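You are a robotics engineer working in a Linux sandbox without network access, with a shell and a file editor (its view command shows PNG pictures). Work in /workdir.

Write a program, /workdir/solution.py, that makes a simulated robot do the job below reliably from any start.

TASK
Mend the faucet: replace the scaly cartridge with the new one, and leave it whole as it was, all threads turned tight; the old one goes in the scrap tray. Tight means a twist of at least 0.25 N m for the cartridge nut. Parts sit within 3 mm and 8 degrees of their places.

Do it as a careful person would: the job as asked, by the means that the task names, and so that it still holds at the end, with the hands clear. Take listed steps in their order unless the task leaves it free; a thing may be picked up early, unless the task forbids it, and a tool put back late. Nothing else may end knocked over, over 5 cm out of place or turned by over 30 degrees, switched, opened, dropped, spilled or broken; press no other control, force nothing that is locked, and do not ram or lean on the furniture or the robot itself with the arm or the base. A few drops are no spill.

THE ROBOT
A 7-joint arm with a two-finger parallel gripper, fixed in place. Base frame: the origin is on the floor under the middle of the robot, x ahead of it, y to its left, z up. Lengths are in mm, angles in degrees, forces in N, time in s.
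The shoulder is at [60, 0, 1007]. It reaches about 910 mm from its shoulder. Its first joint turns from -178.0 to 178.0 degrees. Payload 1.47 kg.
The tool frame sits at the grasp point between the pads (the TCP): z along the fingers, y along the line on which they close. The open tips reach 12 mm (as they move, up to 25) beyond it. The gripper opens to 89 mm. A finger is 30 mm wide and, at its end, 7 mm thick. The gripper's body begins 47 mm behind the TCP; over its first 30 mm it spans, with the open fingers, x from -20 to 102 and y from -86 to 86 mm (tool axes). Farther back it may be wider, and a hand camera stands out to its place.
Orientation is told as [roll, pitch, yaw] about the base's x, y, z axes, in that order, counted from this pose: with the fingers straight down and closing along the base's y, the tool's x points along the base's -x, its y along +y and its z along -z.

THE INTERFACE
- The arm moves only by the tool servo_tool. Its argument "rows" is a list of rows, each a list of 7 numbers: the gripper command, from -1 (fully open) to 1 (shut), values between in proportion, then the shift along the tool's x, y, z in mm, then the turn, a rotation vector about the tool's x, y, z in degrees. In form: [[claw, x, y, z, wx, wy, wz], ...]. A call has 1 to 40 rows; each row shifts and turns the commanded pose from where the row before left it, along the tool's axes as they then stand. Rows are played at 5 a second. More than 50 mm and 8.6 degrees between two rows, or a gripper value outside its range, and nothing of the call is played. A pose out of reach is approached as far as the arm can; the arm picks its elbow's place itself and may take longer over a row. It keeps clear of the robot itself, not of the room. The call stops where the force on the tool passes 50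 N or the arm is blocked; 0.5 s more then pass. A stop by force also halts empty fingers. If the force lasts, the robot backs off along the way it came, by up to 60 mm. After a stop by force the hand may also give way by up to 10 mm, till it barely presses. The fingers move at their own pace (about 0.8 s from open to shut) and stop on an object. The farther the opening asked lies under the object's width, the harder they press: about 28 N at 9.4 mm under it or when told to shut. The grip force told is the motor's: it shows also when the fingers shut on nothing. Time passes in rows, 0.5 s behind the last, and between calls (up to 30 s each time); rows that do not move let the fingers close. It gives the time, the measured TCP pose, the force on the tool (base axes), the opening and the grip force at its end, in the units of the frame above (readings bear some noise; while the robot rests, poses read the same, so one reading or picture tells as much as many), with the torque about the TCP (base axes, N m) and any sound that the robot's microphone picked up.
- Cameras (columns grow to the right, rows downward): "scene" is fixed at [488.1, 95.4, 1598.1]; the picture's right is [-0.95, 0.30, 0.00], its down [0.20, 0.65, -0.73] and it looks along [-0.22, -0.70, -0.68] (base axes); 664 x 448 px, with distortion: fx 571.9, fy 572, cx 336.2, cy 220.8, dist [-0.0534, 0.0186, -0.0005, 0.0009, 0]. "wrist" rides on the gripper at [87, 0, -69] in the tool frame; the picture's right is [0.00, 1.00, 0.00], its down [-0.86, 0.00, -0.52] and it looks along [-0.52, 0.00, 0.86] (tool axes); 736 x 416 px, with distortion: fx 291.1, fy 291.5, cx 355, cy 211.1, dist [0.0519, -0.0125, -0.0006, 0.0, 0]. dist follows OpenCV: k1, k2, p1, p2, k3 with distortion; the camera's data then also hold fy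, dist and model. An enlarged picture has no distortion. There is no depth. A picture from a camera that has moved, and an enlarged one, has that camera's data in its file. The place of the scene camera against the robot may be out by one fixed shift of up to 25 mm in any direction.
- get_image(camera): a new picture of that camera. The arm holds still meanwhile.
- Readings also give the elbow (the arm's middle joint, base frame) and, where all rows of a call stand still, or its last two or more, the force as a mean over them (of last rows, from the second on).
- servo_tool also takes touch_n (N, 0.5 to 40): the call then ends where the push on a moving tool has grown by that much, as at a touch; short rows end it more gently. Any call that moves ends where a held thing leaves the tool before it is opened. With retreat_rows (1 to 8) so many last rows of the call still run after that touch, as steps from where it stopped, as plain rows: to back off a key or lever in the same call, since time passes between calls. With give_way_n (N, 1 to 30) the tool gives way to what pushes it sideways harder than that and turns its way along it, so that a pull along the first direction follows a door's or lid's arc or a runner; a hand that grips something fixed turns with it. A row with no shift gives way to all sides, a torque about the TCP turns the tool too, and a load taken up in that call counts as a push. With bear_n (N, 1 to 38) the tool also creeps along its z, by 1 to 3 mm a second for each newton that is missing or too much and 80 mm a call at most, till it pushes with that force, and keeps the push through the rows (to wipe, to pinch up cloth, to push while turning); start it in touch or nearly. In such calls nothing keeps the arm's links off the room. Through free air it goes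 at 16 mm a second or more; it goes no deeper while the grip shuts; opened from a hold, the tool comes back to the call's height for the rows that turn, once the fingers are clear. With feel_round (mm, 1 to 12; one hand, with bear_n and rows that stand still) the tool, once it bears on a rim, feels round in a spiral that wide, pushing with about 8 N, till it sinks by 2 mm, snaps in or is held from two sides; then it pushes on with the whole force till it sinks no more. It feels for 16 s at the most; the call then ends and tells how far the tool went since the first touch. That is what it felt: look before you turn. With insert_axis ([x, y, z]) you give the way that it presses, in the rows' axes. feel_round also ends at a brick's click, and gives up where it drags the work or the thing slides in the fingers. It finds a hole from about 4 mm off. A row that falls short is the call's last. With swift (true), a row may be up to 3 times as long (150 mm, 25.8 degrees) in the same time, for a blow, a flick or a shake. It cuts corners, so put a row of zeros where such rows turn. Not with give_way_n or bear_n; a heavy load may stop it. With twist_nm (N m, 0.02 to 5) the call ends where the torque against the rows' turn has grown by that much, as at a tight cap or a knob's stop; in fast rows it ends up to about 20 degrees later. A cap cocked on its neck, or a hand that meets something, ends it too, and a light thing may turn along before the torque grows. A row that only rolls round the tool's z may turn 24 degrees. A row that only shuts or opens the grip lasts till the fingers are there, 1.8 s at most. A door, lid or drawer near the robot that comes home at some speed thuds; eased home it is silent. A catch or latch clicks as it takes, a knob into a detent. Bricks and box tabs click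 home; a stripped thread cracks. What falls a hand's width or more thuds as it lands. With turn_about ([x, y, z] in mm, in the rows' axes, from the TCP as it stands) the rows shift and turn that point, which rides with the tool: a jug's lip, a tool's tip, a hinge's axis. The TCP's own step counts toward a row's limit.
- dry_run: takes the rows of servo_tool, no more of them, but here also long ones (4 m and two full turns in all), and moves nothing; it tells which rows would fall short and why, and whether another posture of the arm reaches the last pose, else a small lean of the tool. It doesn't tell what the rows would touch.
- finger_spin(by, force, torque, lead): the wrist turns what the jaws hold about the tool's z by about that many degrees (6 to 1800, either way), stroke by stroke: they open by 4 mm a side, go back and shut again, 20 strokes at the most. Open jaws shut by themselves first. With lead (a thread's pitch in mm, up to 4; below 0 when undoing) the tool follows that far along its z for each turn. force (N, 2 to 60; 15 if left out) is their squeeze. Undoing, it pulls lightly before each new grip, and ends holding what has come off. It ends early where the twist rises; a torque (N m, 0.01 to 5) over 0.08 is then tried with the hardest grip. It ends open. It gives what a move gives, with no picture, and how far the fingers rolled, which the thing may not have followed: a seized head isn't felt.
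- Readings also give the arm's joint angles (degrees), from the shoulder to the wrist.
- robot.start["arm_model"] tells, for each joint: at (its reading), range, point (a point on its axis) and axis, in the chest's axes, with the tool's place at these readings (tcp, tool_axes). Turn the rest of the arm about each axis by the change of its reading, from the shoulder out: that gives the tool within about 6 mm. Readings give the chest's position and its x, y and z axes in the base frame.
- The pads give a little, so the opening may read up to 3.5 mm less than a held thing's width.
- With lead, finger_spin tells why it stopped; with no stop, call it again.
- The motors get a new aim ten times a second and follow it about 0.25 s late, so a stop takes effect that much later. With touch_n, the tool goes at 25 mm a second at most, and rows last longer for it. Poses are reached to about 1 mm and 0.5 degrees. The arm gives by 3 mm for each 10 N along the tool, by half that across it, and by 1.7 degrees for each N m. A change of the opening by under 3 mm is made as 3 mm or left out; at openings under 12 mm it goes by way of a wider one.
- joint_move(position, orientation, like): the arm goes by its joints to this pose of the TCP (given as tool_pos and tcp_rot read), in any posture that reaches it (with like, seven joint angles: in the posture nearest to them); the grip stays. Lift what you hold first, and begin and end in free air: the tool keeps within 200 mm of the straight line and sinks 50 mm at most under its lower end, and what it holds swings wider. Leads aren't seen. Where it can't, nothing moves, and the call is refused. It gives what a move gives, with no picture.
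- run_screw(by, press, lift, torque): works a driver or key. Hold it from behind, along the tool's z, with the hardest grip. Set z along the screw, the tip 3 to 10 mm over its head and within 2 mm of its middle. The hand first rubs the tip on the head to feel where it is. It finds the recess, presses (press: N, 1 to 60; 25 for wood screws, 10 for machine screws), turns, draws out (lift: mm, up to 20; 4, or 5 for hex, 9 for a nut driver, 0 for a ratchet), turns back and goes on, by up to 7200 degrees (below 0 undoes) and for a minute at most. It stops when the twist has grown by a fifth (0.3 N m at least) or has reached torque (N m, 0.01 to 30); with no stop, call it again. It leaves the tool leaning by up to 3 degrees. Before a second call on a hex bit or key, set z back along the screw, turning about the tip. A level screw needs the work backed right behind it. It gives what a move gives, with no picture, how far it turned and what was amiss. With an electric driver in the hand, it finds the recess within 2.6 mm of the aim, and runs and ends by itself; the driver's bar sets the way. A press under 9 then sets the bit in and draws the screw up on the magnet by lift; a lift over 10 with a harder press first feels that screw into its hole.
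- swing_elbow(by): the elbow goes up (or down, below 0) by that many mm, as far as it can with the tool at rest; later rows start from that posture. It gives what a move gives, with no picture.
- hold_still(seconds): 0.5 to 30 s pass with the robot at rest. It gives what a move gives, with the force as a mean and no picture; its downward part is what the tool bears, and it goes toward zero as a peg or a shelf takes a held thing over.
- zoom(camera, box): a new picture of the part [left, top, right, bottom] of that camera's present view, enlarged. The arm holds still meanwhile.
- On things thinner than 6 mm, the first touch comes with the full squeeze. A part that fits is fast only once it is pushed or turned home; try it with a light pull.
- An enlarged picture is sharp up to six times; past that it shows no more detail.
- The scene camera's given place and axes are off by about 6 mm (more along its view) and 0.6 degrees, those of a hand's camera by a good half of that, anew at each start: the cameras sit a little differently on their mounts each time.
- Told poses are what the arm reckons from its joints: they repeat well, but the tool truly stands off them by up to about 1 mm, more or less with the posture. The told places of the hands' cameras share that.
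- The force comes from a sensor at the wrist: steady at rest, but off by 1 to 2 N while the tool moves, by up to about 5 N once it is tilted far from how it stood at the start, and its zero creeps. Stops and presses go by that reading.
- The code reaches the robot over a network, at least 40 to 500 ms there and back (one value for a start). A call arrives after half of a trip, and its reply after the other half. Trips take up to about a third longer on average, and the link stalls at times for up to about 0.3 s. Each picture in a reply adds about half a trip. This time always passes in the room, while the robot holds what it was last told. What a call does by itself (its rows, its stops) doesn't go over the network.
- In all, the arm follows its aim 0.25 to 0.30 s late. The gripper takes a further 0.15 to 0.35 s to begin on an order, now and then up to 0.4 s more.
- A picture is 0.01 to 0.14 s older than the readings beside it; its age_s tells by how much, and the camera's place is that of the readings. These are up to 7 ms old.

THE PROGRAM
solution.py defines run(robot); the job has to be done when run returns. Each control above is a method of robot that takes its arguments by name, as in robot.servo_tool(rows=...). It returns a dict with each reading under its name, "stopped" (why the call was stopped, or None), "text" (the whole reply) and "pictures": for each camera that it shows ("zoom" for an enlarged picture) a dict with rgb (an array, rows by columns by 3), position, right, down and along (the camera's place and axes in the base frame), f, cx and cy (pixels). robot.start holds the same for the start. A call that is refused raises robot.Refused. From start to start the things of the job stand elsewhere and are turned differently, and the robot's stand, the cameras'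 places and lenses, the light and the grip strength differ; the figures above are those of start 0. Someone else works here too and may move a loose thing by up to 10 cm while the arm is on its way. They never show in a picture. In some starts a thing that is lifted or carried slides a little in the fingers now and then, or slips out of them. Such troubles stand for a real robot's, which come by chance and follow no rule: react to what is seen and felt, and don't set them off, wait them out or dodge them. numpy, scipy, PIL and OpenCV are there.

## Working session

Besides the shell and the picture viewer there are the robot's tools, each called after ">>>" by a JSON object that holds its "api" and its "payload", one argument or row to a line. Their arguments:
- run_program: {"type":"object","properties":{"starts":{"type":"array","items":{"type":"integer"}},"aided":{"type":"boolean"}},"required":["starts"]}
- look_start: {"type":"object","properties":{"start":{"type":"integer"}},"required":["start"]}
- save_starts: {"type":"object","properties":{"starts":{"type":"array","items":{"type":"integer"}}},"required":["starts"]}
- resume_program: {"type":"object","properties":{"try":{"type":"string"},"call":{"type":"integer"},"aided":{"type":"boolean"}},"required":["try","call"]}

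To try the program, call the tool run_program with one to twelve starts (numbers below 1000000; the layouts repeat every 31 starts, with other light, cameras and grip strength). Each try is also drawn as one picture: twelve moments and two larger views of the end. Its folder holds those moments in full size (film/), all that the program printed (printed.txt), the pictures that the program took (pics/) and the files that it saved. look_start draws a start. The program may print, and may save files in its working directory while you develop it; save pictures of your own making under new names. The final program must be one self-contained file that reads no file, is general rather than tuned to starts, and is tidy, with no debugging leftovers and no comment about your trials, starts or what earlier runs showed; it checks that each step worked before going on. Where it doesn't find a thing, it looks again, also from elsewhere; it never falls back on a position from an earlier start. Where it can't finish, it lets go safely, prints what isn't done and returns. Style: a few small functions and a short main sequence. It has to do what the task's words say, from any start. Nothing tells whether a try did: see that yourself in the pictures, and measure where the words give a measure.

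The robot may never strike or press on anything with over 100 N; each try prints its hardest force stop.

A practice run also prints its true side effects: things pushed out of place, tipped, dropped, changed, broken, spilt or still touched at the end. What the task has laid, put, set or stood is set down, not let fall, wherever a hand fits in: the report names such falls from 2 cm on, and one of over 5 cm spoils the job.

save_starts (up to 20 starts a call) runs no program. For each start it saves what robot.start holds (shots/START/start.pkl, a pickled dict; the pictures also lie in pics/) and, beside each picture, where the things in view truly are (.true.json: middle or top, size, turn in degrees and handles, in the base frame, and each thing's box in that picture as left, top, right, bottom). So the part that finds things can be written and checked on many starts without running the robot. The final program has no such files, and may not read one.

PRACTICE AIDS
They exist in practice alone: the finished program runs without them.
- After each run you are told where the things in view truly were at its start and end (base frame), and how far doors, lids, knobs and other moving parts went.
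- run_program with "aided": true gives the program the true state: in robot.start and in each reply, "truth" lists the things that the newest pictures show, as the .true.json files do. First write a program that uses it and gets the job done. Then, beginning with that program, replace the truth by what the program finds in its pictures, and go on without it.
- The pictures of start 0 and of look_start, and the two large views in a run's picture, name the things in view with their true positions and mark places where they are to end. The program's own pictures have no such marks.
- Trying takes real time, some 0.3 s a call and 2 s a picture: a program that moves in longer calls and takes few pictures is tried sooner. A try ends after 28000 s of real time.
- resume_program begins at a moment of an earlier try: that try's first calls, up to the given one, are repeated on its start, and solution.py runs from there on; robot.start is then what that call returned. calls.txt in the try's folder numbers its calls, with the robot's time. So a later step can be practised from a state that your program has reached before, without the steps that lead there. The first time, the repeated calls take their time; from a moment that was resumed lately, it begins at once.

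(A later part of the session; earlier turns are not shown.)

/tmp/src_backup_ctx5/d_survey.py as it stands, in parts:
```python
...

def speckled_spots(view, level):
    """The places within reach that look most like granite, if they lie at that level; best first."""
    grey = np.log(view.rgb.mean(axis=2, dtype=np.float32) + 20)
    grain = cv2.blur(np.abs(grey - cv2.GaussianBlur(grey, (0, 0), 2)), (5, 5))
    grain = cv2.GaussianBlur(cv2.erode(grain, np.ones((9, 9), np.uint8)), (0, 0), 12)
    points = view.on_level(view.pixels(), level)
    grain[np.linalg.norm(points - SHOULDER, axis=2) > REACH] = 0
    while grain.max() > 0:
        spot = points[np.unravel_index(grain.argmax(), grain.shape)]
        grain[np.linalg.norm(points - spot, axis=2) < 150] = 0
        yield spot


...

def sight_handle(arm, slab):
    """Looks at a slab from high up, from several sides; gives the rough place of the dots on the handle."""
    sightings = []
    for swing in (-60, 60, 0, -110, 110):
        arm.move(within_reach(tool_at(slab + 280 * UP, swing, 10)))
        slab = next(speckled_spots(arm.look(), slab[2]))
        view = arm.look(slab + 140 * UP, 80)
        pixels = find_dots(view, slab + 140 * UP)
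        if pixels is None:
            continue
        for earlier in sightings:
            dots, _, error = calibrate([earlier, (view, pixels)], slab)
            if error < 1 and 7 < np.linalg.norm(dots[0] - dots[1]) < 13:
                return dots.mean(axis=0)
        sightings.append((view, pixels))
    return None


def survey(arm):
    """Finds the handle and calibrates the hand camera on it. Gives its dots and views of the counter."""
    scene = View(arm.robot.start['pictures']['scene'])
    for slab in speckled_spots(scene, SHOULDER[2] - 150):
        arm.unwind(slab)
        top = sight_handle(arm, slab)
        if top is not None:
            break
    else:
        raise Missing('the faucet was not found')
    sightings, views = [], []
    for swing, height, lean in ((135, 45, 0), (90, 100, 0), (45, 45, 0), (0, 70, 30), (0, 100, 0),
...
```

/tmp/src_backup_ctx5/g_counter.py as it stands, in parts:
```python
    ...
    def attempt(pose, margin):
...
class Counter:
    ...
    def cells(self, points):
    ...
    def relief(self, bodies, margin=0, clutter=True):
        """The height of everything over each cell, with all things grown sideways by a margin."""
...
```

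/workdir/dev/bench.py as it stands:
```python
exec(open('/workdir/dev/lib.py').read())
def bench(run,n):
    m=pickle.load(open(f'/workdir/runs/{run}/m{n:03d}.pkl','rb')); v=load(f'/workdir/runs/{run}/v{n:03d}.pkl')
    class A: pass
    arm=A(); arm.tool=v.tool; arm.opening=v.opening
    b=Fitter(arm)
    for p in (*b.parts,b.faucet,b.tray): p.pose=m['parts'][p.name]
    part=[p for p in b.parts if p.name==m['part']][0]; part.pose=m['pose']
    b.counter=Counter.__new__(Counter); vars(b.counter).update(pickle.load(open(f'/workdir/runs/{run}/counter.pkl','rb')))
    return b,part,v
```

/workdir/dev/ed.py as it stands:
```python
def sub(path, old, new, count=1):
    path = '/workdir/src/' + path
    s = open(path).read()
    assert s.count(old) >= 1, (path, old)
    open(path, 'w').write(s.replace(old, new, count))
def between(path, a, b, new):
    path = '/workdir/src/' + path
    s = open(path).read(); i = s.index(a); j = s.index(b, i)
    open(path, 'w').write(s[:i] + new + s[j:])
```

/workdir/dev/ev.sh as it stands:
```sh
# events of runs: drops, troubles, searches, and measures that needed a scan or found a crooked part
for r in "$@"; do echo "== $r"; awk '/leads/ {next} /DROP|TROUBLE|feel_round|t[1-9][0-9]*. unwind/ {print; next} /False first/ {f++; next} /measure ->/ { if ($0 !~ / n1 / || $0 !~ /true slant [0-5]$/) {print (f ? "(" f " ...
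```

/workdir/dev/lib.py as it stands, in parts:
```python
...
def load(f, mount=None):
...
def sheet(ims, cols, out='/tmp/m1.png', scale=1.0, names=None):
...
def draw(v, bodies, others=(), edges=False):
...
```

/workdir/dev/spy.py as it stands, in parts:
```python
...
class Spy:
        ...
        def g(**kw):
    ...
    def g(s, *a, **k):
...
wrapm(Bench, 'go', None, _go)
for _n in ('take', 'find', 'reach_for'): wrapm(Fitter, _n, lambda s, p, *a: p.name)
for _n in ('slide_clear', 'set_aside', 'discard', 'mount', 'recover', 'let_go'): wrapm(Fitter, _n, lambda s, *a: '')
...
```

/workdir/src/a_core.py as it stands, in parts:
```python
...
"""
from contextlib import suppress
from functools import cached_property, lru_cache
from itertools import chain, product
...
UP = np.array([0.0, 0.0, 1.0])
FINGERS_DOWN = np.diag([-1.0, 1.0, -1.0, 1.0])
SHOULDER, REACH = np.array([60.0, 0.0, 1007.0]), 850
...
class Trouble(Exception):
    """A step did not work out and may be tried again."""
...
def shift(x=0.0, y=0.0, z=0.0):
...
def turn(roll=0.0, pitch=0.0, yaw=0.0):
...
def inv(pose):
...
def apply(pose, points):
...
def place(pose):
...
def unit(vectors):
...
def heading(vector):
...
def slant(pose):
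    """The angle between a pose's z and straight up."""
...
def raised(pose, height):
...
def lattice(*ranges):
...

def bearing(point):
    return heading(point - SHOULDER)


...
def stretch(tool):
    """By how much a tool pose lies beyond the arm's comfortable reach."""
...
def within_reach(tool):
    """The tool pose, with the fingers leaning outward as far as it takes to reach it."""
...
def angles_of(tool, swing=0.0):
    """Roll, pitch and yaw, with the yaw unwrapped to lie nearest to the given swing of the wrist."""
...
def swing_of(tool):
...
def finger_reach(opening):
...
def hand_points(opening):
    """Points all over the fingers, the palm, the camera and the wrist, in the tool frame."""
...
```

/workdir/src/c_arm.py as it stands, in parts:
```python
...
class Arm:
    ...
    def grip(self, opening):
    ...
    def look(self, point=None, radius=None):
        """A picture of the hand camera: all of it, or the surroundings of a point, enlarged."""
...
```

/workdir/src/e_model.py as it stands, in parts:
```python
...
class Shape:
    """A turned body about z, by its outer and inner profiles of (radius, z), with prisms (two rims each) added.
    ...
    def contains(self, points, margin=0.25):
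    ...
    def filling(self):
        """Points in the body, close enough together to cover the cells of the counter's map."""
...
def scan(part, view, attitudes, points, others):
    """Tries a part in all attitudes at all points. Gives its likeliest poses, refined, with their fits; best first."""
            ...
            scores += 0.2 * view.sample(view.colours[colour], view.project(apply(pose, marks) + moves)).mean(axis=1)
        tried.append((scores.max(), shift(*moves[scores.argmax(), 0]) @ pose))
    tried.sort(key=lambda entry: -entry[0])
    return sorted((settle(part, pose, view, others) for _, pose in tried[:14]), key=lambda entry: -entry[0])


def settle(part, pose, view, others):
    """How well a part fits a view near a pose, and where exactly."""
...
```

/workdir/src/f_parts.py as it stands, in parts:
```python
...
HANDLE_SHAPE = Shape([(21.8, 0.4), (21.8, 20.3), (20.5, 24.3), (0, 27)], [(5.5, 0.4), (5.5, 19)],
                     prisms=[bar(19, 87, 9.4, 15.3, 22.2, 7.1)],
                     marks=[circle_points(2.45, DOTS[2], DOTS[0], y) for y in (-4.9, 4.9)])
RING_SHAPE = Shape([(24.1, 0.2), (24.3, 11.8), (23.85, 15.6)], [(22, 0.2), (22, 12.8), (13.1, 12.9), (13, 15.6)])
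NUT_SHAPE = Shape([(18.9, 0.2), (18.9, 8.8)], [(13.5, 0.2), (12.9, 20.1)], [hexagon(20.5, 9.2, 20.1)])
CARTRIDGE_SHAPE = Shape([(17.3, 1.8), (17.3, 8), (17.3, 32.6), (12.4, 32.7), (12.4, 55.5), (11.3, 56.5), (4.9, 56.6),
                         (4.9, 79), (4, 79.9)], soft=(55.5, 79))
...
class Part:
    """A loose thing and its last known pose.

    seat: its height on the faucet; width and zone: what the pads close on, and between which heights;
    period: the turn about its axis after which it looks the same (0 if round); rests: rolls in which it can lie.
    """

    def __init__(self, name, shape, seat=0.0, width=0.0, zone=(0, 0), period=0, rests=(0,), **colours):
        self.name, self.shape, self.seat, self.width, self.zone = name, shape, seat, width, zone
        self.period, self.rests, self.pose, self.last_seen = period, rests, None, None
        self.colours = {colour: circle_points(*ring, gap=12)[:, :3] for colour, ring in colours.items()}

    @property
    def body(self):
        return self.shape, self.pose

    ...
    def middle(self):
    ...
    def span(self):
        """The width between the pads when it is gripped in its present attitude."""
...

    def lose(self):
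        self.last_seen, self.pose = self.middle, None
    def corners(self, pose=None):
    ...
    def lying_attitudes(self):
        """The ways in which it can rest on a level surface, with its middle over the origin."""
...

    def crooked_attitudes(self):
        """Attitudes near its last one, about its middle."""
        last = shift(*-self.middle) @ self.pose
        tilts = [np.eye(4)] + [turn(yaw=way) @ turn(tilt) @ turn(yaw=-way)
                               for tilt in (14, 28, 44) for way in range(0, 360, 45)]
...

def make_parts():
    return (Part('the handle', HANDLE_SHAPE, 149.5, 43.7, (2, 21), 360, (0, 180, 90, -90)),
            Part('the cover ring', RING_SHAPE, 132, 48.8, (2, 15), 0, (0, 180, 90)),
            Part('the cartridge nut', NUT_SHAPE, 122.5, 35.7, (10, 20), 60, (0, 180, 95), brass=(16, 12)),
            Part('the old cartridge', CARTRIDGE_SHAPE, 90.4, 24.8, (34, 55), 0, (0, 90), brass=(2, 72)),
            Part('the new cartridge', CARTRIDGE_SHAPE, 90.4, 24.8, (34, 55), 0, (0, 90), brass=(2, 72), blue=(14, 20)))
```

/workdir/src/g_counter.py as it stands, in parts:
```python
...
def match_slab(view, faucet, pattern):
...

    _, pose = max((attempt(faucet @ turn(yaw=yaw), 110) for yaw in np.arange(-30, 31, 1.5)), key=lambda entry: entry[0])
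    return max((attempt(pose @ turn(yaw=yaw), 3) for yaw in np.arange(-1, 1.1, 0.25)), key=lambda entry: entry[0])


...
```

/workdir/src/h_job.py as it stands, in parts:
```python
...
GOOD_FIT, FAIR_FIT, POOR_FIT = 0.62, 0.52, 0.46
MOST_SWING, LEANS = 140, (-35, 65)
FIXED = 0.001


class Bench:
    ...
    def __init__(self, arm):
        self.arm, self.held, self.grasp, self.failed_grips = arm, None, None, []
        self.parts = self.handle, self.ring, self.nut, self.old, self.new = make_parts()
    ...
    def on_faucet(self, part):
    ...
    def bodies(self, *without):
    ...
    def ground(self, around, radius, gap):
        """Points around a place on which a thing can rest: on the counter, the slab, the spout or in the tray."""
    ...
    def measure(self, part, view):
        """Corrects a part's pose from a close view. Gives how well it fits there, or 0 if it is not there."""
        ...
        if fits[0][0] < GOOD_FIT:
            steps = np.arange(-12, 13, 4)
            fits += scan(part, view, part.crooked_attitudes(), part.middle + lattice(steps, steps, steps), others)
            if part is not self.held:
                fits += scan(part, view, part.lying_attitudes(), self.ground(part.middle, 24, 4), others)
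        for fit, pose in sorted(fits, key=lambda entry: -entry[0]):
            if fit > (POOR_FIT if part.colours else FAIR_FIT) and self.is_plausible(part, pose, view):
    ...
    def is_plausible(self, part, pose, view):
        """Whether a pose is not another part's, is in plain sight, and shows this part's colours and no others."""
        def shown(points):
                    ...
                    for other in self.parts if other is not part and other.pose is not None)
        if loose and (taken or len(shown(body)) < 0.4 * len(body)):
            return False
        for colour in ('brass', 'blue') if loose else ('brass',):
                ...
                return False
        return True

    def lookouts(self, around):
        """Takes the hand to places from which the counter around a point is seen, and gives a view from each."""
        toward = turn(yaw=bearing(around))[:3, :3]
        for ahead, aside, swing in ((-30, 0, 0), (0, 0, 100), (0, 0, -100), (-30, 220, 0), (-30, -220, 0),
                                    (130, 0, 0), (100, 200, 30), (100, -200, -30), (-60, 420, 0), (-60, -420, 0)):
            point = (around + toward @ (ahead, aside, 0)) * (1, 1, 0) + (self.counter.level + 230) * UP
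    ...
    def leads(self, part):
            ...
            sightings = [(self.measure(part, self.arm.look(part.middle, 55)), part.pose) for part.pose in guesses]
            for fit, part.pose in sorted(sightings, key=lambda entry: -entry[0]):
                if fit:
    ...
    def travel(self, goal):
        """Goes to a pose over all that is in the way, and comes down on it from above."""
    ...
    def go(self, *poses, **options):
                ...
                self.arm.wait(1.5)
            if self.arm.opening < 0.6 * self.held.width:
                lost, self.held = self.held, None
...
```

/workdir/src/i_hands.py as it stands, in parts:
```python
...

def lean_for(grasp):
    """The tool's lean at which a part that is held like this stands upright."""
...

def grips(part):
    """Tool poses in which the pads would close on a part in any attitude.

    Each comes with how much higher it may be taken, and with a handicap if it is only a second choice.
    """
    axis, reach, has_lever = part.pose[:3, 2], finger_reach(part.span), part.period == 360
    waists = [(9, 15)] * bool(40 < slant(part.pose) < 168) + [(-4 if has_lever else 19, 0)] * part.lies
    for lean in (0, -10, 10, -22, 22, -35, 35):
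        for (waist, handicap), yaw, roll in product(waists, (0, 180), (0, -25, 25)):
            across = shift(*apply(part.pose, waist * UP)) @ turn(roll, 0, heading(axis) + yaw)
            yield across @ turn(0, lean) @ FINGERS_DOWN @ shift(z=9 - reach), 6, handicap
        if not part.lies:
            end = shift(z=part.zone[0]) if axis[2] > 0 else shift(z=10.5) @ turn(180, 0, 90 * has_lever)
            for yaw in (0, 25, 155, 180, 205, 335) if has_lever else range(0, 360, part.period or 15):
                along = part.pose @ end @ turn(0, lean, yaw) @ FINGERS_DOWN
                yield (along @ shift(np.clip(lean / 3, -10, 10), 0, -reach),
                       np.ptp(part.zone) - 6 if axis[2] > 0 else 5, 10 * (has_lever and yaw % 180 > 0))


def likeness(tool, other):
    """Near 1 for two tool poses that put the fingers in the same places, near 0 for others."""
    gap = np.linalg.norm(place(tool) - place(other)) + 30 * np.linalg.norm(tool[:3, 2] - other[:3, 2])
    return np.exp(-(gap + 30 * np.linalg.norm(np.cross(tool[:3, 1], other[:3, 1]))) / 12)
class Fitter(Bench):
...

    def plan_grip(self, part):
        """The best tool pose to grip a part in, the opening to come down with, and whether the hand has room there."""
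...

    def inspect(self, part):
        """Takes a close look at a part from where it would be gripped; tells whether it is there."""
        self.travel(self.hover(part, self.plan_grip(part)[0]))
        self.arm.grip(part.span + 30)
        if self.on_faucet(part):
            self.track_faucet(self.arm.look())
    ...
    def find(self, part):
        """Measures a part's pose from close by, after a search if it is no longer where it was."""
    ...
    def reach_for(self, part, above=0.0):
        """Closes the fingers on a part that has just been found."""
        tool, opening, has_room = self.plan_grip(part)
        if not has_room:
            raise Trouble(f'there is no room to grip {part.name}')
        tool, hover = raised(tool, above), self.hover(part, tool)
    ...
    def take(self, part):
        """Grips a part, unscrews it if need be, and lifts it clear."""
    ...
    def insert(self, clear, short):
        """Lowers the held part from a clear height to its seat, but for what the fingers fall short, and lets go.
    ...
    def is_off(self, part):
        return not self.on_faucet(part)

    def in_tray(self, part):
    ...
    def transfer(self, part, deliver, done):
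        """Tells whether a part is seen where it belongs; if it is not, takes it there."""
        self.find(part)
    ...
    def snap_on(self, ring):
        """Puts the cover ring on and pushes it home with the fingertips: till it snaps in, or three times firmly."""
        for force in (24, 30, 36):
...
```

View /tmp/m1.png

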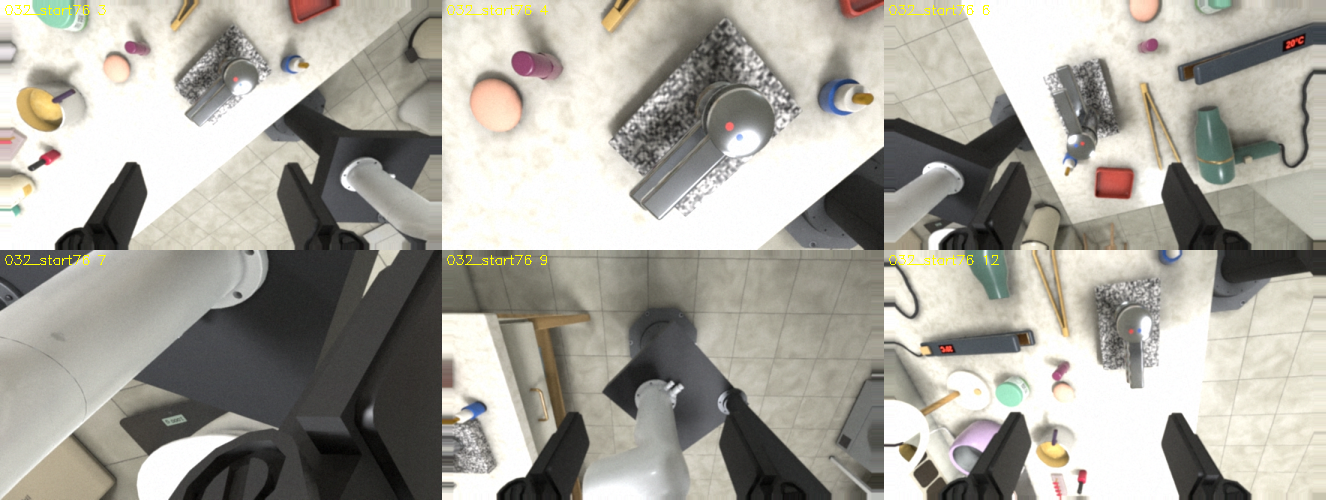

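```bash
cd /workdir && python - <<'E'
import sys; sys.path.insert(0,'dev')
from ed import sub, between
# survey
sub('d_survey.py', '''def speckled_spots(view, level):
    """The places within reach that look most like granite, if they lie at that level; best first."""''',
'''def speckled_spots(view, level, around, radius):
    """The places around a point that look most like granite, if they lie at that level; best first."""''')
sub('d_survey.py', "grain[np.linalg.norm(points - SHOULDER, axis=2) > REACH] = 0", "grain[np.linalg.norm(points - around, axis=2) > radius] = 0")
sub('d_survey.py', "def sight_handle(arm, slab):", "def sight_handle(arm, guess):")
sub('d_survey.py', '''    sightings = []
    for swing in (-60''', '''    slab, sightings = guess, []
    for swing in (-60''')
sub('d_survey.py', "slab = next(speckled_spots(arm.look(), slab[2]))", "slab = next(speckled_spots(arm.look(), guess[2], guess, 170), guess)")
sub('d_survey.py', "speckled_spots(scene, SHOULDER[2] - 150):", "speckled_spots(scene, SHOULDER[2] - 150, SHOULDER, REACH):")
# scan
sub('e_model.py', """        tried.append((scores.max(), shift(*moves[scores.argmax(), 0]) @ pose))
    tried.sort(key=lambda entry: -entry[0])
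    return sorted((settle(part, pose, view, others) for _, pose in tried[:14]), key=lambda entry: -entry[0])
""", """        scores -= part.is_vague(attitude, view.eye - spots)
        tried.append((scores.max(), shift(*moves[scores.argmax(), 0]) @ pose))
    fits = [settle(part, pose, view, others) for _, pose in best_first(tried)[:14]]
    return [(fit, pose) for fit, pose in best_first(fits) if not part.is_vague(pose, view.eye - place(pose))]
""")
sub('a_core.py', '''def bearing(point):''', '''def best_first(scored):
    return sorted(scored, key=lambda entry: -entry[0])


def bearing(point):''')
sub('h_job.py', "for fit, pose in sorted(fits, key=lambda entry: -entry[0]):", "for fit, pose in best_first(fits):")
sub('h_job.py', "for fit, part.pose in sorted(sightings, key=lambda entry: -entry[0]):", "for fit, part.pose in best_first(sightings):")
sub('g_counter.py', """    _, pose = max((attempt(faucet @ turn(yaw=yaw), 110) for yaw in np.arange(-30, 31, 1.5)), key=lambda entry: entry[0])
    return max((attempt(pose @ turn(yaw=yaw), 3) for yaw in np.arange(-1, 1.1, 0.25)), key=lambda entry: entry[0])
""", """    _, pose = best_first(attempt(faucet @ turn(yaw=yaw), 110) for yaw in np.arange(-30, 31, 1.5))[0]
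    return best_first(attempt(pose @ turn(yaw=yaw), 3) for yaw in np.arange(-1, 1.1, 0.25))[0]
""")
# parts
sub('f_parts.py', '''    def lose(self):''', '''    def is_vague(self, pose, sight):
        """Whether it shows as mere straight lines along a line of sight, as a plain ring does edge-on."""
        return (np.abs(unit(sight) @ pose[:3, 2]) < 0.3) & (not self.colours and not self.period)

    def lose(self):''')
sub('f_parts.py', '''    def crooked_attitudes(self):
        """Attitudes near its last one, about its middle."""
        last = shift(*-self.middle) @ self.pose
''', '''    def crooked_attitudes(self, roll=0):
        """Attitudes about its middle that are near its last one, once that is rolled."""
        last = shift(*-place(self.pose)) @ self.pose @ turn(roll) @ shift(*-self.shape.middle)
''')
sub('h_job.py', """            steps = np.arange(-12, 13, 4)
            fits += scan(part, view, part.crooked_attitudes(), part.middle + lattice(steps, steps, steps), others)
            if part is not self.held:
                fits += scan(part, view, part.lying_attitudes(), self.ground(part.middle, 24, 4), others)
""", """            nearby = part.middle + lattice(*[np.arange(-16, 17, 4)] * 3)
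            fits += scan(part, view, part.crooked_attitudes(), nearby, others)
            if part is not self.held:
                fits += scan(part, view, part.lying_attitudes(), self.ground(part.middle, 24, 4), others)
                fits += scan(part, view, part.crooked_attitudes(180), nearby, others) if part is self.ring else []
""")
sub('h_job.py', '''"""Whether a pose is not another part's, is in plain sight, and shows this part's colours and no others."""''',
 '''"""Whether a pose is free, is in plain sight, and shows this part's colours and no others."""''')
sub('h_job.py', """        if loose and (taken or len(shown(body)) < 0.4 * len(body)):
""", """        sunk = part.corners(pose)[:, 2].min() < self.counter.level - 9
        if loose and (taken or sunk or len(shown(body)) < 0.4 * len(body)):
""")
E
cat > /tmp/t1.py <<'E'
exec(open('/workdir/dev/bench.py').read())
import time
for run,n,prev in (('032_start72',202,None),('032_start72',236,None),('032_start72',239,236),('032_start80',206,None),('032_start80',210,207),('032_start73',80,None),('032_start73',81,None)):
    b,part,v=bench(run,n); m=pickle.load(open(f'/workdir/runs/{run}/m{n:03d}.pkl','rb'))
    part.pose=m['parts'][part.name]; t=time.time(); s0=slant(part.pose)
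    fit=b.measure(part,v); tr=v.d['truth'].get('cover ring')
    print(run,n,'%.2f'%fit,round(s0),round(slant(part.pose)),(part.middle-tr['centre']).round(1) if tr else None, tr and tr['tilt'],'%.1fs'%(time.time()-t))
E
python /tmp/t1.py
```

```text
032_start72 202 0.55 9 17 [-1.2 -1.5 -2.3] 134 1.9s
032_start72 236 0.00 8 8 [ -6.8  -2.6 -16.3] 134 1.6s
032_start72 239 0.00 29 29 [-17.8  -9.1 -32.3] 134 1.6s
032_start80 206 0.00 88 88 [-102.3 -131.2   43.3] 180 1.4s
032_start80 210 0.64 85 88 [-103.7 -116.   115.7] 180 0.2s
032_start73 80 0.67 90 89 [144.1 170.  -86.5] 87 0.1s
032_start73 81 0.00 0 0 [-17.3 -25.9  37.3] 87 1.5s
```

```bash
cd /workdir && cat > /tmp/t2.py <<'E'
exec(open('/workdir/dev/bench.py').read())
ims=[]
for run,n in (('032_start72',202),('032_start72',239),('032_start74',205),('032_start80',205)):
    b,part,v=bench(run,n); tr=v.d['truth']['cover ring']
    R=[]
    for az in range(0,360,20):
        pose=shift(*tr['centre'])@turn(yaw=az)@turn(tr['tilt'])@shift(*-part.shape.middle)
        R.append(settle(part,pose,v,b.bodies(part)))
    f,p=best_first(R)[0]; print(run,n,round(f,2),round(slant(p)),(apply(p,part.shape.middle)-tr['centre']).round(1))
    ims.append(draw(v,[(part.shape,p)]))
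sheet(ims,2,scale=0.9)
E
python /tmp/t2.py
```

```text
032_start72 202 0.62 135 [ 0.9 -0.3  3.7]
032_start72 239 0.86 135 [ 0.2 -1.4  1.3]
032_start74 205 0.73 180 [0.5 0.3 0.9]
032_start80 205 0.59 178 [-1.6 -0.2  1. ]
```

View /tmp/m1.png

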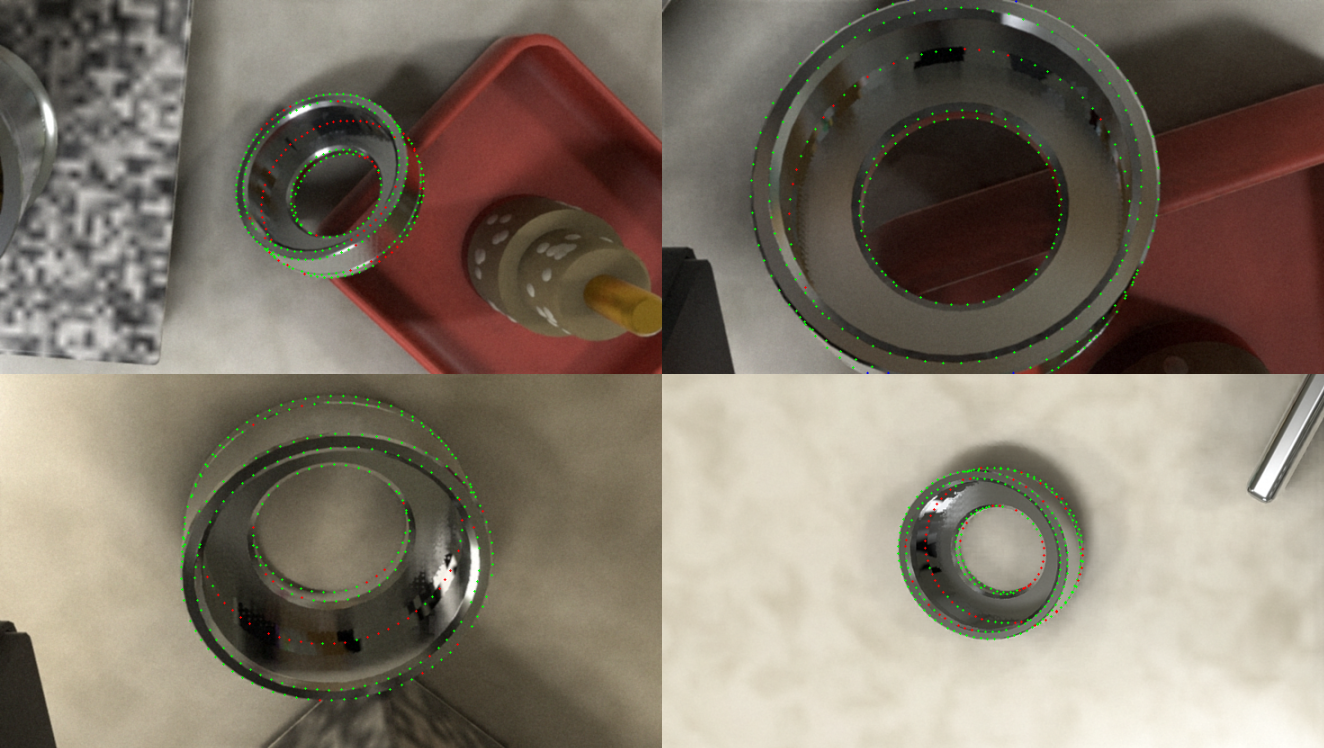

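```bash
cd /workdir && cat > /tmp/t3.py <<'E'
exec(open('/workdir/dev/bench.py').read())
cases=[]
for f in sorted(glob.glob('/workdir/runs/03[012]*/m*.pkl')):
    m=pickle.load(open(f,'rb'))
    if m['part']!='the cover ring' or not m['out']: continue
    run=f.split('/')[-2]; n=int(f[-7:-4]); d=pickle.load(open(f.replace('/m','/v'),'rb')); tr=d['truth'].get('cover ring')
    if not tr or np.linalg.norm(apply(m['pose'],RING_SHAPE.middle)-tr['centre'])>5 or abs(slant(m['pose'])-tr['tilt'])>10: continue
    cases.append((run,n,'up' if tr['tilt']<30 else 'down' if tr['tilt']>120 else 'side',tr['centre']))
up=[c for c in cases if c[2]=='up'][::9]; dn=[c for c in cases if c[2]!='up']; dn=dn[::max(1,len(dn)//12)]
print(len(up),len(dn))
O=[(24.1, 0.2), (24.3, 11.8), (23.85, 15.6)]
V={'old':RING_SHAPE,'soft':Shape(O,[(22,.2),(22,12.8),(13.1,12.9),(13,15.6)],soft=(12.8,)),
 'cham':Shape(O,[(22,.2),(22,12.8),(14.3,12.9),(13,15.6)],soft=(12.8,)),
 'cham2':Shape(O,[(22,.2),(22,12.8),(14.2,12.9),(13.1,13.8),(13,15.6)],soft=(12.8,)),
 'cham3':Shape(O,[(22,.2),(22,12.8),(14.2,12.9),(13.1,13.8),(13,15.6)],soft=(12.8,13.8)),
 'cham4':Shape(O,[(22,.2),(22,11.8+.1),(14.0,12),(13.1,13),(13,15.6)],soft=(11.9,))}
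out={k:[] for k in V}
for run,n,kind,c in up+dn:
    b,part,v=bench(run,n)
    for k,s in V.items():
        part.shape=s; f,p=settle(part,part.pose,v,b.bodies(part)); out[k].append((f,slant(p) if kind=='up' else 0,np.linalg.norm(apply(p,s.middle)-c)))
for k,o in out.items():
    o=np.array(o); print(k,'up',o[:len(up)].mean(0),o[:len(up),0].min().round(2),'other',o[len(up):].mean(0),o[len(up):,0].min().round(2))
E
python /tmp/t3.py
```

```text
23 14
old up [0.85 0.53 1.7 ] 0.75 other [0.7  0.   1.52] 0.52
soft up [0.85 0.51 1.7 ] 0.75 other [0.76 0.   1.48] 0.49
cham up [0.81 0.54 1.73] 0.71 other [0.73 0.   0.82] 0.49
cham2 up [0.79 0.49 1.65] 0.68 other [0.74 0.   0.83] 0.5
cham3 up [0.84 0.54 1.71] 0.73 other [0.73 0.   0.95] 0.49
cham4 up [0.85 0.52 1.68] 0.75 other [0.77 0.   1.52] 0.5
```

```bash
cd /workdir && python - <<'E'
import sys; sys.path.insert(0,'dev')
from ed import sub, between
sub('f_parts.py', "RING_SHAPE = Shape([(24.1, 0.2), (24.3, 11.8), (23.85, 15.6)], [(22, 0.2), (22, 12.8), (13.1, 12.9), (13, 15.6)])",
"RING_SHAPE = Shape([(24.1, 0.2), (24.3, 11.8), (23.85, 15.6)], [(22, 0.2), (22, 12.8), (13.1, 12.9), (13, 15.6)],\n                   soft=(12.8,))")
sub('f_parts.py', '''    period: the turn about its axis after which it looks the same (0 if round); rests: rolls in which it can lie.
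    """

    def __init__(self, name, shape, seat=0.0, width=0.0, zone=(0, 0), period=0, rests=(0,), **colours):
        self.name, self.shape, self.seat, self.width, self.zone = name, shape, seat, width, zone
        self.period, self.rests, self.pose, self.last_seen = period, rests, None, None
''', '''    period: the turn about its axis after which it looks the same (0 if round); rests: rolls in which it can lie;
    waists: where along its axis it can be gripped when it lies, best first; colours: circles on it that have them.
    """

    def __init__(self, name, shape, seat=0.0, width=0.0, zone=(0, 0), period=0, rests=(0,), waists=(), **colours):
        self.name, self.shape, self.seat, self.width, self.zone = name, shape, seat, width, zone
        self.period, self.rests, self.waists, self.pose, self.last_seen = period, rests, waists, None, None
''')
between('f_parts.py', "    @property\n    def span(self):", "    def is_vague", '''    def span(self, waist):
        """The width between the pads when their middle is at a height on its axis."""
        radii, heights = self.shape.outer.T
        return 2 * np.interp(waist + np.arange(-12, 13), heights, radii, left=0, right=0).max()

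''')
between('f_parts.py', "def make_parts():", "\n\n", '''def make_parts():
    cartridge = CARTRIDGE_SHAPE, 90.4, 24.8, (34, 55), 0, (0, 90), (19, 9, 72, 49)
    return (Part('the handle', HANDLE_SHAPE, 149.5, 43.7, (2, 21), 360, (0, 180, 90, -90), (-4, 9, 22)),
            Part('the cover ring', RING_SHAPE, 132, 48.8, (2, 15), 0, (0, 180, 90), (19, 9, -3)),
            Part('the cartridge nut', NUT_SHAPE, 122.5, 35.7, (10, 20), 60, (0, 180, 95), (19, 9, -3), brass=(16, 12)),
            Part('the old cartridge', *cartridge, brass=(2, 72)),
            Part('the new cartridge', *cartridge, brass=(2, 72), blue=(14, 20)))''')
E
grep -n "span" src/*.py dev/*.py | cut -c1-150
```

```text
src/a_core.py:163:    return np.concatenate([lattice(*(np.linspace(*span, int(np.clip(np.ptp(span) / 6 + 2, 2, 8))) for span in box))
src/f_parts.py:54:    def span(self, waist):
src/i_hands.py:13:    axis, reach, has_lever = part.pose[:3, 2], finger_reach(part.span), part.period == 360
src/i_hands.py:42:            opening = round(part.span + play)
src/i_hands.py:43:            hand = hand_points(opening) + (0, 0, finger_reach(part.span) - finger_reach(opening))
src/i_hands.py:62:        points = apply(tool, hand_points(round(part.span + 16)))
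src/i_hands.py:69:        self.arm.grip(part.span + 30)
src/i_hands.py:100:        if not (is_down and -6 < self.arm.opening - part.span < 7):
dev/why.py:9:    op=round(part.span+play); hand=hand_points(op)+(0,0,finger_reach(part.span)-finger_reach(op))
```

```bash
cd /workdir && python - <<'E'
import sys; sys.path.insert(0,'dev')
from ed import sub, between
sub('f_parts.py', "(19, 9, 72, 49)", "(19, 9, 76, 52)")
sub('a_core.py', "from contextlib import suppress\n", "from collections import namedtuple\nfrom contextlib import suppress\n")
between('i_hands.py', "def grips(part):", "def likeness", '''def grips(part):
    """Tool poses in which the pads would close on a part in any attitude.

    Each comes with the width there, with how much higher it may be taken, and with a handicap for second choices.
    """
    axis, has_lever = part.pose[:3, 2], part.period == 360
    waists = part.waists if part.lies else [9] * bool(90 < slant(part.pose) < 168)
    for lean in (0, -10, 10, -22, 22, -35, 35):
        for waist, yaw, roll in product(waists, (0, 180), (0, -25, 25)):
            across = shift(*apply(part.pose, waist * UP)) @ turn(roll, 0, heading(axis) + yaw) @ turn(0, lean)
            span = part.span(waist)
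            yield across @ FINGERS_DOWN @ shift(z=9 - finger_reach(span)), span, 6, 15 * part.waists.index(waist)
        if not part.lies:
            end, span, slack = ((shift(z=part.zone[0]), part.width, np.ptp(part.zone) - 6) if axis[2] > 0
                                else (shift(z=10.5) @ turn(180, 0, 90 * has_lever), part.span(9), 5))
            for yaw in (0, 25, 155, 180, 205, 335) if has_lever else range(0, 360, part.period or 15):
                along = part.pose @ end @ turn(0, lean, yaw) @ FINGERS_DOWN
                yield (along @ shift(np.clip(lean / 3, -10, 10), 0, -finger_reach(span)), span, slack,
                       10 * (has_lever and yaw % 180 > 0))


''')
sub('i_hands.py', "def lean_for(grasp):", "Grip = namedtuple('Grip', 'tool span opening fault')\n\n\ndef lean_for(grasp):")
between('i_hands.py', "    def plan_grip(self, part):", "    def inspect", '''    def plan_grip(self, part, *without):
        """The best grip on a part, with the opening to come down with and with how much the hand lacks room there."""
        known = self.counter.relief(self.bodies(part, *without), clutter=False)
        near = self.counter.relief(self.bodies(part, *without), 12)
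        plans = []
        for (tool, span, slack, handicap), play in product(grips(part), (16, 8)):
            opening = round(span + play)
            hand = hand_points(opening) + (0, 0, finger_reach(span) - finger_reach(opening))
            lift = max(0, self.counter.lift(known, apply(tool, hand)) + 2)
            tool = raised(tool, lift)
            points = apply(tool, hand)
            fault = (max(0, lift - slack) + max(0, stretch(tool)) + max(0, abs(swing_of(tool)) - MOST_SWING)
                     + 20 * part.shape.contains(apply(inv(part.pose), points)).any())
            crowding = (lift - play + 0.3 * min(self.counter.lift(near, points), 40)
                        + 4 * np.sqrt((self.counter.clutter[self.counter.cells(points)] > points[:, 2]).sum()))
            cost = 100 * fault + crowding + handicap + self.awkwardness(part, tool)
            plans.append((-cost, Grip(tool, span, opening, fault)))
        return best_first(plans)[0][1]

    def awkwardness(self, part, tool):
        """How ill a grip suits: if it is crooked, a strain on the arm, gives a poor view or has failed before."""
        lean, swing = lean_for(inv(tool) @ part.pose), swing_of(tool)
        eye = place(raised(tool @ self.arm.camera, 50))
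        return (0.6 * abs(lean) + 3 * abs(lean - np.clip(lean, *LEANS)) + 30 * abs(tool[2, 1])
                + 0.1 * max(0, stretch(raised(tool, 60))) + 0.03 * (abs(swing - swing_of(self.arm.tool)) + abs(swing))
                + 80 * part.is_vague(part.pose, eye - part.middle)
                - 4 * (part is self.handle) * tool[:3, 0] @ part.pose[:3, 0]
                + 200 * sum(likeness(tool, failed) for failed in self.failed_grips))

    def obstacle(self, part):
        """The nearest loose part that is in the way of a grip on this one."""
        loose = [other for other in self.parts
                 if other is not part and other.pose is not None and not self.on_faucet(other)]
        fault = self.plan_grip(part).fault
        for other in sorted(loose, key=lambda other: np.linalg.norm(other.middle - part.middle)):
            if self.plan_grip(part, other).fault < fault - 1 and self.plan_grip(other).fault < TOLERABLE:
                return other
        raise Trouble(f'there is no room to grip {part.name}')

    def hover(self, part, tool):
        """A tool pose raised till the fingertips are over a part and the hand is over the clutter."""
        points = apply(tool, hand_points(round(part.span(9) + 16)))
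        over_part = part.corners()[:, 2].max() + 18 - points[:, 2].min()
        return within_reach(raised(tool, max(0, over_part, self.counter.lift(self.counter.clutter, points))))

''')
sub('i_hands.py', """        self.travel(self.hover(part, self.plan_grip(part)[0]))
        self.arm.grip(part.span + 30)
""", """        grip = self.plan_grip(part)
        self.travel(self.hover(part, grip.tool))
        self.arm.grip(max(grip.span, part.width) + 30)
""")
sub('i_hands.py', """        tool, opening, has_room = self.plan_grip(part)
        if not has_room:
""", """        tool, self.span, opening, fault = self.plan_grip(part)
        if fault >= TOLERABLE:
""")
sub('i_hands.py', "self.arm.opening - part.span < 7", "self.arm.opening - self.span < 7")
sub('h_job.py', "self.arm.opening < 0.6 * self.held.width", "self.arm.opening < 0.7 * self.span - 4")
sub('h_job.py', "self.arm, self.held, self.grasp, self.failed_grips = arm, None, None, []", "self.arm, self.held, self.grasp, self.span, self.failed_grips = arm, None, None, 0.0, []")
sub('h_job.py', "MOST_SWING, LEANS = 140, (-35, 65)\nFIXED = 0.001\n", "MOST_SWING, LEANS = 140, (-35, 65)\nFIXED, TOLERABLE = 0.001, 2.0\n")
sub('i_hands.py', """            return True
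        self.take(part)
        deliver()
""", """            return True
        if self.plan_grip(part).fault >= TOLERABLE:
            part, deliver = self.obstacle(part), self.set_aside
            self.find(part)
        self.take(part)
        deliver()
""")
sub('i_hands.py', "if it is not, takes it there.", "if not, takes it there or makes room to do so.")
sub('i_hands.py', "        return not self.on_faucet(part)\n", "        return part.middle[2] < self.counter.level + 80\n")
E
sed -i 's/arm=A(); arm.tool=v.tool; arm.opening=v.opening/arm=A(); arm.tool=v.tool; arm.opening=v.opening; arm.camera=v.told/' dev/bench.py
cat > /tmp/t4.py <<'E'
exec(open('/workdir/dev/bench.py').read())
import time
for run,n in (('032_start73',135),('032_start74',205),('032_start77',197),('032_start79',151),('031_start60',None)):
    if n is None: break
    b,part,v=bench(run,n); t=time.time(); g=b.plan_grip(part); t=time.time()-t
    gr=inv(part.pose)@g.tool
    print(run,'fault %.1f span %.0f open %d'%(g.fault,g.span,g.opening),'tcp in part',place(gr).round(),'angles',angles_of(g.tool).round(),'%.2fs'%t)
    if g.fault>=2:
        try: print('   obstacle',b.obstacle(part).name)
        except Trouble as e: print('   ',e)
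E
python /tmp/t4.py
```

```text
032_start73 fault 0.0 span 10 open 26 tcp in part [-6. 15. 76.] angles [-25.   0. 115.] 0.35s
032_start74 fault 20.7 span 49 open 57 tcp in part [ -0.  -0. -38.] angles [ -0.  11. 176.] 0.25s
   obstacle the handle
032_start77 fault 7.8 span 36 open 52 tcp in part [-5. -0. 47.] angles [  0.  36. 179.] 0.10s
   obstacle the handle
032_start79 fault 11.4 span 35 open 51 tcp in part [-0. 31. 15.] angles [ -0. -22.  46.] 0.25s
   obstacle the new cartridge
```

```bash
cd /workdir && cat > dev/mc.py <<'E'
exec(open('/workdir/dev/bench.py').read())
rng=np.random.default_rng(int(sys.argv[1])); N=int(sys.argv[2]); bad=0; tot=0
import glob
runs=sorted(glob.glob('/workdir/runs/031*'))
for it in range(N):
    run=runs[rng.integers(len(runs))].split('/')[-1]
    n=int(sorted(glob.glob(f'/workdir/runs/{run}/m*.pkl'))[8][-7:-4]); b,_,v=bench(run,n)
    for p in b.parts: p.pose=None
    part=b.parts[rng.integers(4)]; F=b.faucet.pose
    atts=list(part.lying_attitudes()); roll=part.rests[rng.integers(len(part.rests))] if part.shape.height<50 else 90
    rest=turn(roll)@shift(*-part.shape.middle); rest=turn(yaw=rng.uniform(0,360))@raised(rest,-part.corners(rest)[:,2].min())
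    def hit(pose): 
        pts=apply(pose,part.shape.filling[::5]); return any(s.contains(apply(inv(q),pts),0.3).any() for s,q in b.bodies(part))
    while True:
        uv=np.r_[rng.normal(10,90),rng.normal(0,80),0]; on=-60<uv[0]<110 and abs(uv[1])<60
        pose=shift(*apply(F,uv+UP*28.5*on))@rest
        if not hit(pose) and b.counter.edge[b.counter.cells(place(pose))]>20: break
    if abs(pose[2,2])<0.5 and part is not b.handle or rng.random()<0.4:
        w=unit(np.cross(pose[:3,2],UP)) if abs(pose[2,2])<0.5 and part is not b.handle else turn(yaw=rng.uniform(0,360))[:3,0]
        for k in range(20 if on else 50):
            q=shift(*w*1.5)@pose; c=apply(inv(F),apply(q,part.shape.middle))
            if hit(q) or on and not(-55<c[0]<105 and abs(c[1])<55): break
            pose=q
    part.pose=pose; g=b.plan_grip(part); tot+=1
    if g.fault>=2:
        bad+=1; L=inv(F)@pose
        print(run[-2:],part.name,'at',apply(L,part.shape.middle).round(),'slant',round(slant(pose)),'axis',round(heading(L[:3,2])),'x',round(heading(L[:3,0])),'fault %.0f stretch %.0f'%(g.fault,stretch(g.tool)),'tray',apply(inv(b.tray.pose),part.middle).round())
print(bad,'of',tot)
E
python dev/mc.py 1 300 | cut -c1-170
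```

```text
65 the handle at [ 59. -59.  43.] slant 0 axis -82 x -133 fault 7 stretch 7 tray [ -28. -259.   43.]
68 the cartridge nut at [-34. -76.  19.] slant 95 axis -112 x -22 fault 20 stretch 7 tray [-117. -148.   19.]
66 the handle at [ 40. -52.  50.] slant 90 axis 17 x 107 fault 17 stretch 14 tray [ 222. -167.   50.]
63 the cover ring at [-36. -84.   8.] slant 180 axis 83 x -113 fault 22 stretch -34 tray [   6. -206.    8.]
63 the handle at [78. 31. 50.] slant 90 axis -40 x -130 fault 24 stretch -247 tray [ 165. -238.   50.]
65 the cartridge nut at [ 58. -32.  38.] slant 0 axis -82 x 163 fault 51 stretch -64 tray [  -2. -253.   38.]
63 the handle at [48. 23. 50.] slant 90 axis -32 x -122 fault 66 stretch -37 tray [ 142. -218.   50.]
64 the handle at [-172.   23.   14.] slant 0 axis -170 x 90 fault 8 stretch -9 tray [76. 13. 14.]
64 the cover ring at [ 50. -18.  36.] slant 0 axis -170 x -86 fault 37 stretch -33 tray [301.  36.  36.]
71 the cartridge nut at [50. 82. 10.] slant 180 axis -157 x 45 fault 4 stretch -278 tray [245.  22.  10.]
61 the handle at [-80. -67.  14.] slant 0 axis -172 x -20 fault 6 stretch 6 tray [171. -41.  14.]
63 the cartridge nut at [ 89. -27.  39.] slant 180 axis 83 x -31 fault 38 stretch -91 tray [ 122. -279.   39.]
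65 the old cartridge at [ 226. -205.   17.] slant 90 axis 19 x 109 fault 44 stretch 44 tray [-137. -452.   17.]
60 the old cartridge at [44.  2. 46.] slant 90 axis -63 x 27 fault 44 stretch -23 tray [ 241. -109.   46.]
63 the old cartridge at [ -41. -203.   17.] slant 90 axis -27 x 63 fault 4 stretch -1 tray [ -96. -266.   17.]
67 the handle at [104.  36.  43.] slant 180 axis 57 x 81 fault 47 stretch -99 tray [233. 108.  43.]
64 the cartridge nut at [65. 25. 39.] slant 180 axis 10 x 106 fault 43 stretch -212 tray [303.  82.  38.]
67 the old cartridge at [23. 32. 46.] slant 90 axis -40 x 50 fault 54 stretch -49 tray [161.  72.  46.]
63 the old cartridge at [ 177. -177.   17.] slant 90 axis 12 x 102 fault 45 stretch 45 tray [  44. -434.   17.]
68 the handle at [83. 20. 50.] slant 90 axis 95 x 5 fault 38 stretch -200 tray [ -14. -259.   50.]
70 the cartridge nut at [ 68. -36.  39.] slant 180 axis 4 x 137 fault 38 stretch -103 tray [298. -81.  39.]
61 the cover ring at [-143. -244.   24.] slant 90 axis -70 x 20 fault 36 stretch 34 tray [ 191. -228.   24.]
67 the handle at [ 60. -17.  50.] slant 90 axis 46 x 136 fault 32 stretch -14 tray [214.  43.  50.]
66 the cover ring at [-17.  47.  53.] slant 90 axis 37 x 127 fault 67 stretch -306 tray [210. -53.  53.]
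70 the old cartridge at [56. 12. 46.] slant 90 axis -142 x -52 fault 45 stretch -175 tray [287. -33.  46.]
61 the handle at [-150. -130.   15.] slant 180 axis 8 x -114 fault 21 stretch 21 tray [ 135. -128.   15.]
68 the handle at [-52. -55.  50.] slant 90 axis 165 x 75 fault 16 stretch -10 tray [ -97. -129.   50.]
71 the cartridge nut at [ 19. -84.  10.] slant 180 axis -157 x -31 fault 24 stretch -18 tray [ 189. -138.   10.]
70 the cartridge nut at [ 61. -81.  19.] slant 95 axis 176 x -94 fault 13 stretch -27 tray [ 288. -125.   19.]
63 the old cartridge at [ 144. -183.   17.] slant 90 axis 7 x 97 fault 39 stretch 37 tray [  21. -410.   17.]
69 the cartridge nut at [-42. -18.  47.] slant 95 axis 102 x -168 fault 75 stretch -4 tray [157. -63.  47.]
70 the cartridge nut at [ 61. -26.  39.] slant 180 axis 4 x 33 fault 51 stretch -141 tray [291. -70.  39.]
62 the cover ring at [-25. -92.   8.] slant 180 axis 17 x 45 fault 22 stretch -14 tray [ 147. -174.    8.]
67 the old cartridge at [44.  8. 46.] slant 90 axis -55 x 35 fault 54 stretch -19 tray [189.  59.  46.]
60 the cartridge nut at [28. 40. 38.] slant 0 axis 82 x 129 fault 22 stretch -182 tray [248. -68.  39.]
62 the handle at [ 91. -32.  43.] slant 180 axis 17 x -108 fault 46 stretch -8 tray [ 277. -176.   43.]
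64 the old cartridge at [82. -6. 46.] slant 90 axis 27 x 117 fault 42 stretch -3 tray [328.  57.  46.]
67 the old cartridge at [ 36. -19.  46.] slant 90 axis -109 x -19 fault 7 stretch -3 tray [194.  30.  46.]
61 the cover ring at [46. 32. 36.] slant 180 axis 8 x -121 fault 54 stretch -60 tray [242. 103.  36.]
62 the old cartridge at [ 233. -204.   17.] slant 90 axis 0 x 90 fault 46 stretch 44 tray [ 323. -394.   17.]
63 the old cartridge at [ 88. -51.  46.] slant 90 axis 26 x 116 fault 9 stretch 3 tray [ 101. -291.   46.]
71 the handle at [ 38. -29.  43.] slant 180 axis -157 x -19 fault 75 stretch -154 tray [216. -86.  43.]
71 the handle at [-2. 59. 50.] slant 90 axis 141 x -129 fault 11 stretch -160 tray [190.   7.  50.]
62 the cover ring at [ 50. -34.  53.] slant 90 axis -106 x -16 fault 26 stretch 26 tray [ 241. -158.   53.]
62 the old cartridge at [ 66. -16.  46.] slant 90 axis -47 x 43 fault 4 stretch -12 tray [ 263. -150.   46.]
71 the handle at [ 48. -23.  50.] slant 90 axis 71 x -19 fault 75 stretch -2 tray [227. -82.  50.]
68 the cover ring at [-28. -60.  36.] slant 0 axis -124 x -130 fault 2 stretch 2 tray [-101. -153.   36.]
71 the cover ring at [ 52. -22.  53.] slant 90 axis 111 x -159 fault 42 stretch -24 tray [231. -82.  53.]
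71 the handle at [-54.  -5.  50.] slant 90 axis -97 x 173 fault 73 stretch -58 tray [129. -49.  50.]
64 the cartridge nut at [-79. -56.  19.] slant 95 axis 99 x -171 fault 4 stretch -30 tray [187. -37.  19.]
67 the handle at [ 103. -153.   14.] slant 0 axis -123 x -178 fault 30 stretch 30 tray [309. -64.  14.]
61 the handle at [86. 18. 50.] slant 90 axis 28 x 118 fault 37 stretch -203 tray [284. 107.  50.]
68 the handle at [-53. -18.  50.] slant 90 axis -83 x -173 fault 73 stretch -24 tray [ -61. -126.   50.]
68 the handle at [  13. -110.   15.] slant 180 axis 56 x -131 fault 4 stretch -14 tray [-148. -197.   15.]
54 of 300
```

```bash
cd /workdir && python - <<'E'
import sys; sys.path.insert(0,'dev')
from ed import sub, between
sub('i_hands.py', "(0, 180), (0, -25, 25))", "(0, 180), (0, -25, 25, -40, 40))")
E
python dev/mc.py 1 300 | tail -1; python dev/unused.py; cat src/*.py | awk 'length>120 {print NR": "length}'; sed -i "s/for _n in ('take', 'find', 'reach_for')/for _n in ('take', 'find', 'reach_for', 'obstacle')/" dev/spy.py; sed -i 's#/DROP|TROUBLE|feel_round|#/DROP|TROUBLE|obstacle|feel_round|#' dev/ev.sh; sh dev/mk.sh dev/drop.py
```

```text
47 of 300
long refine 27
unused def run
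1430 lines
```

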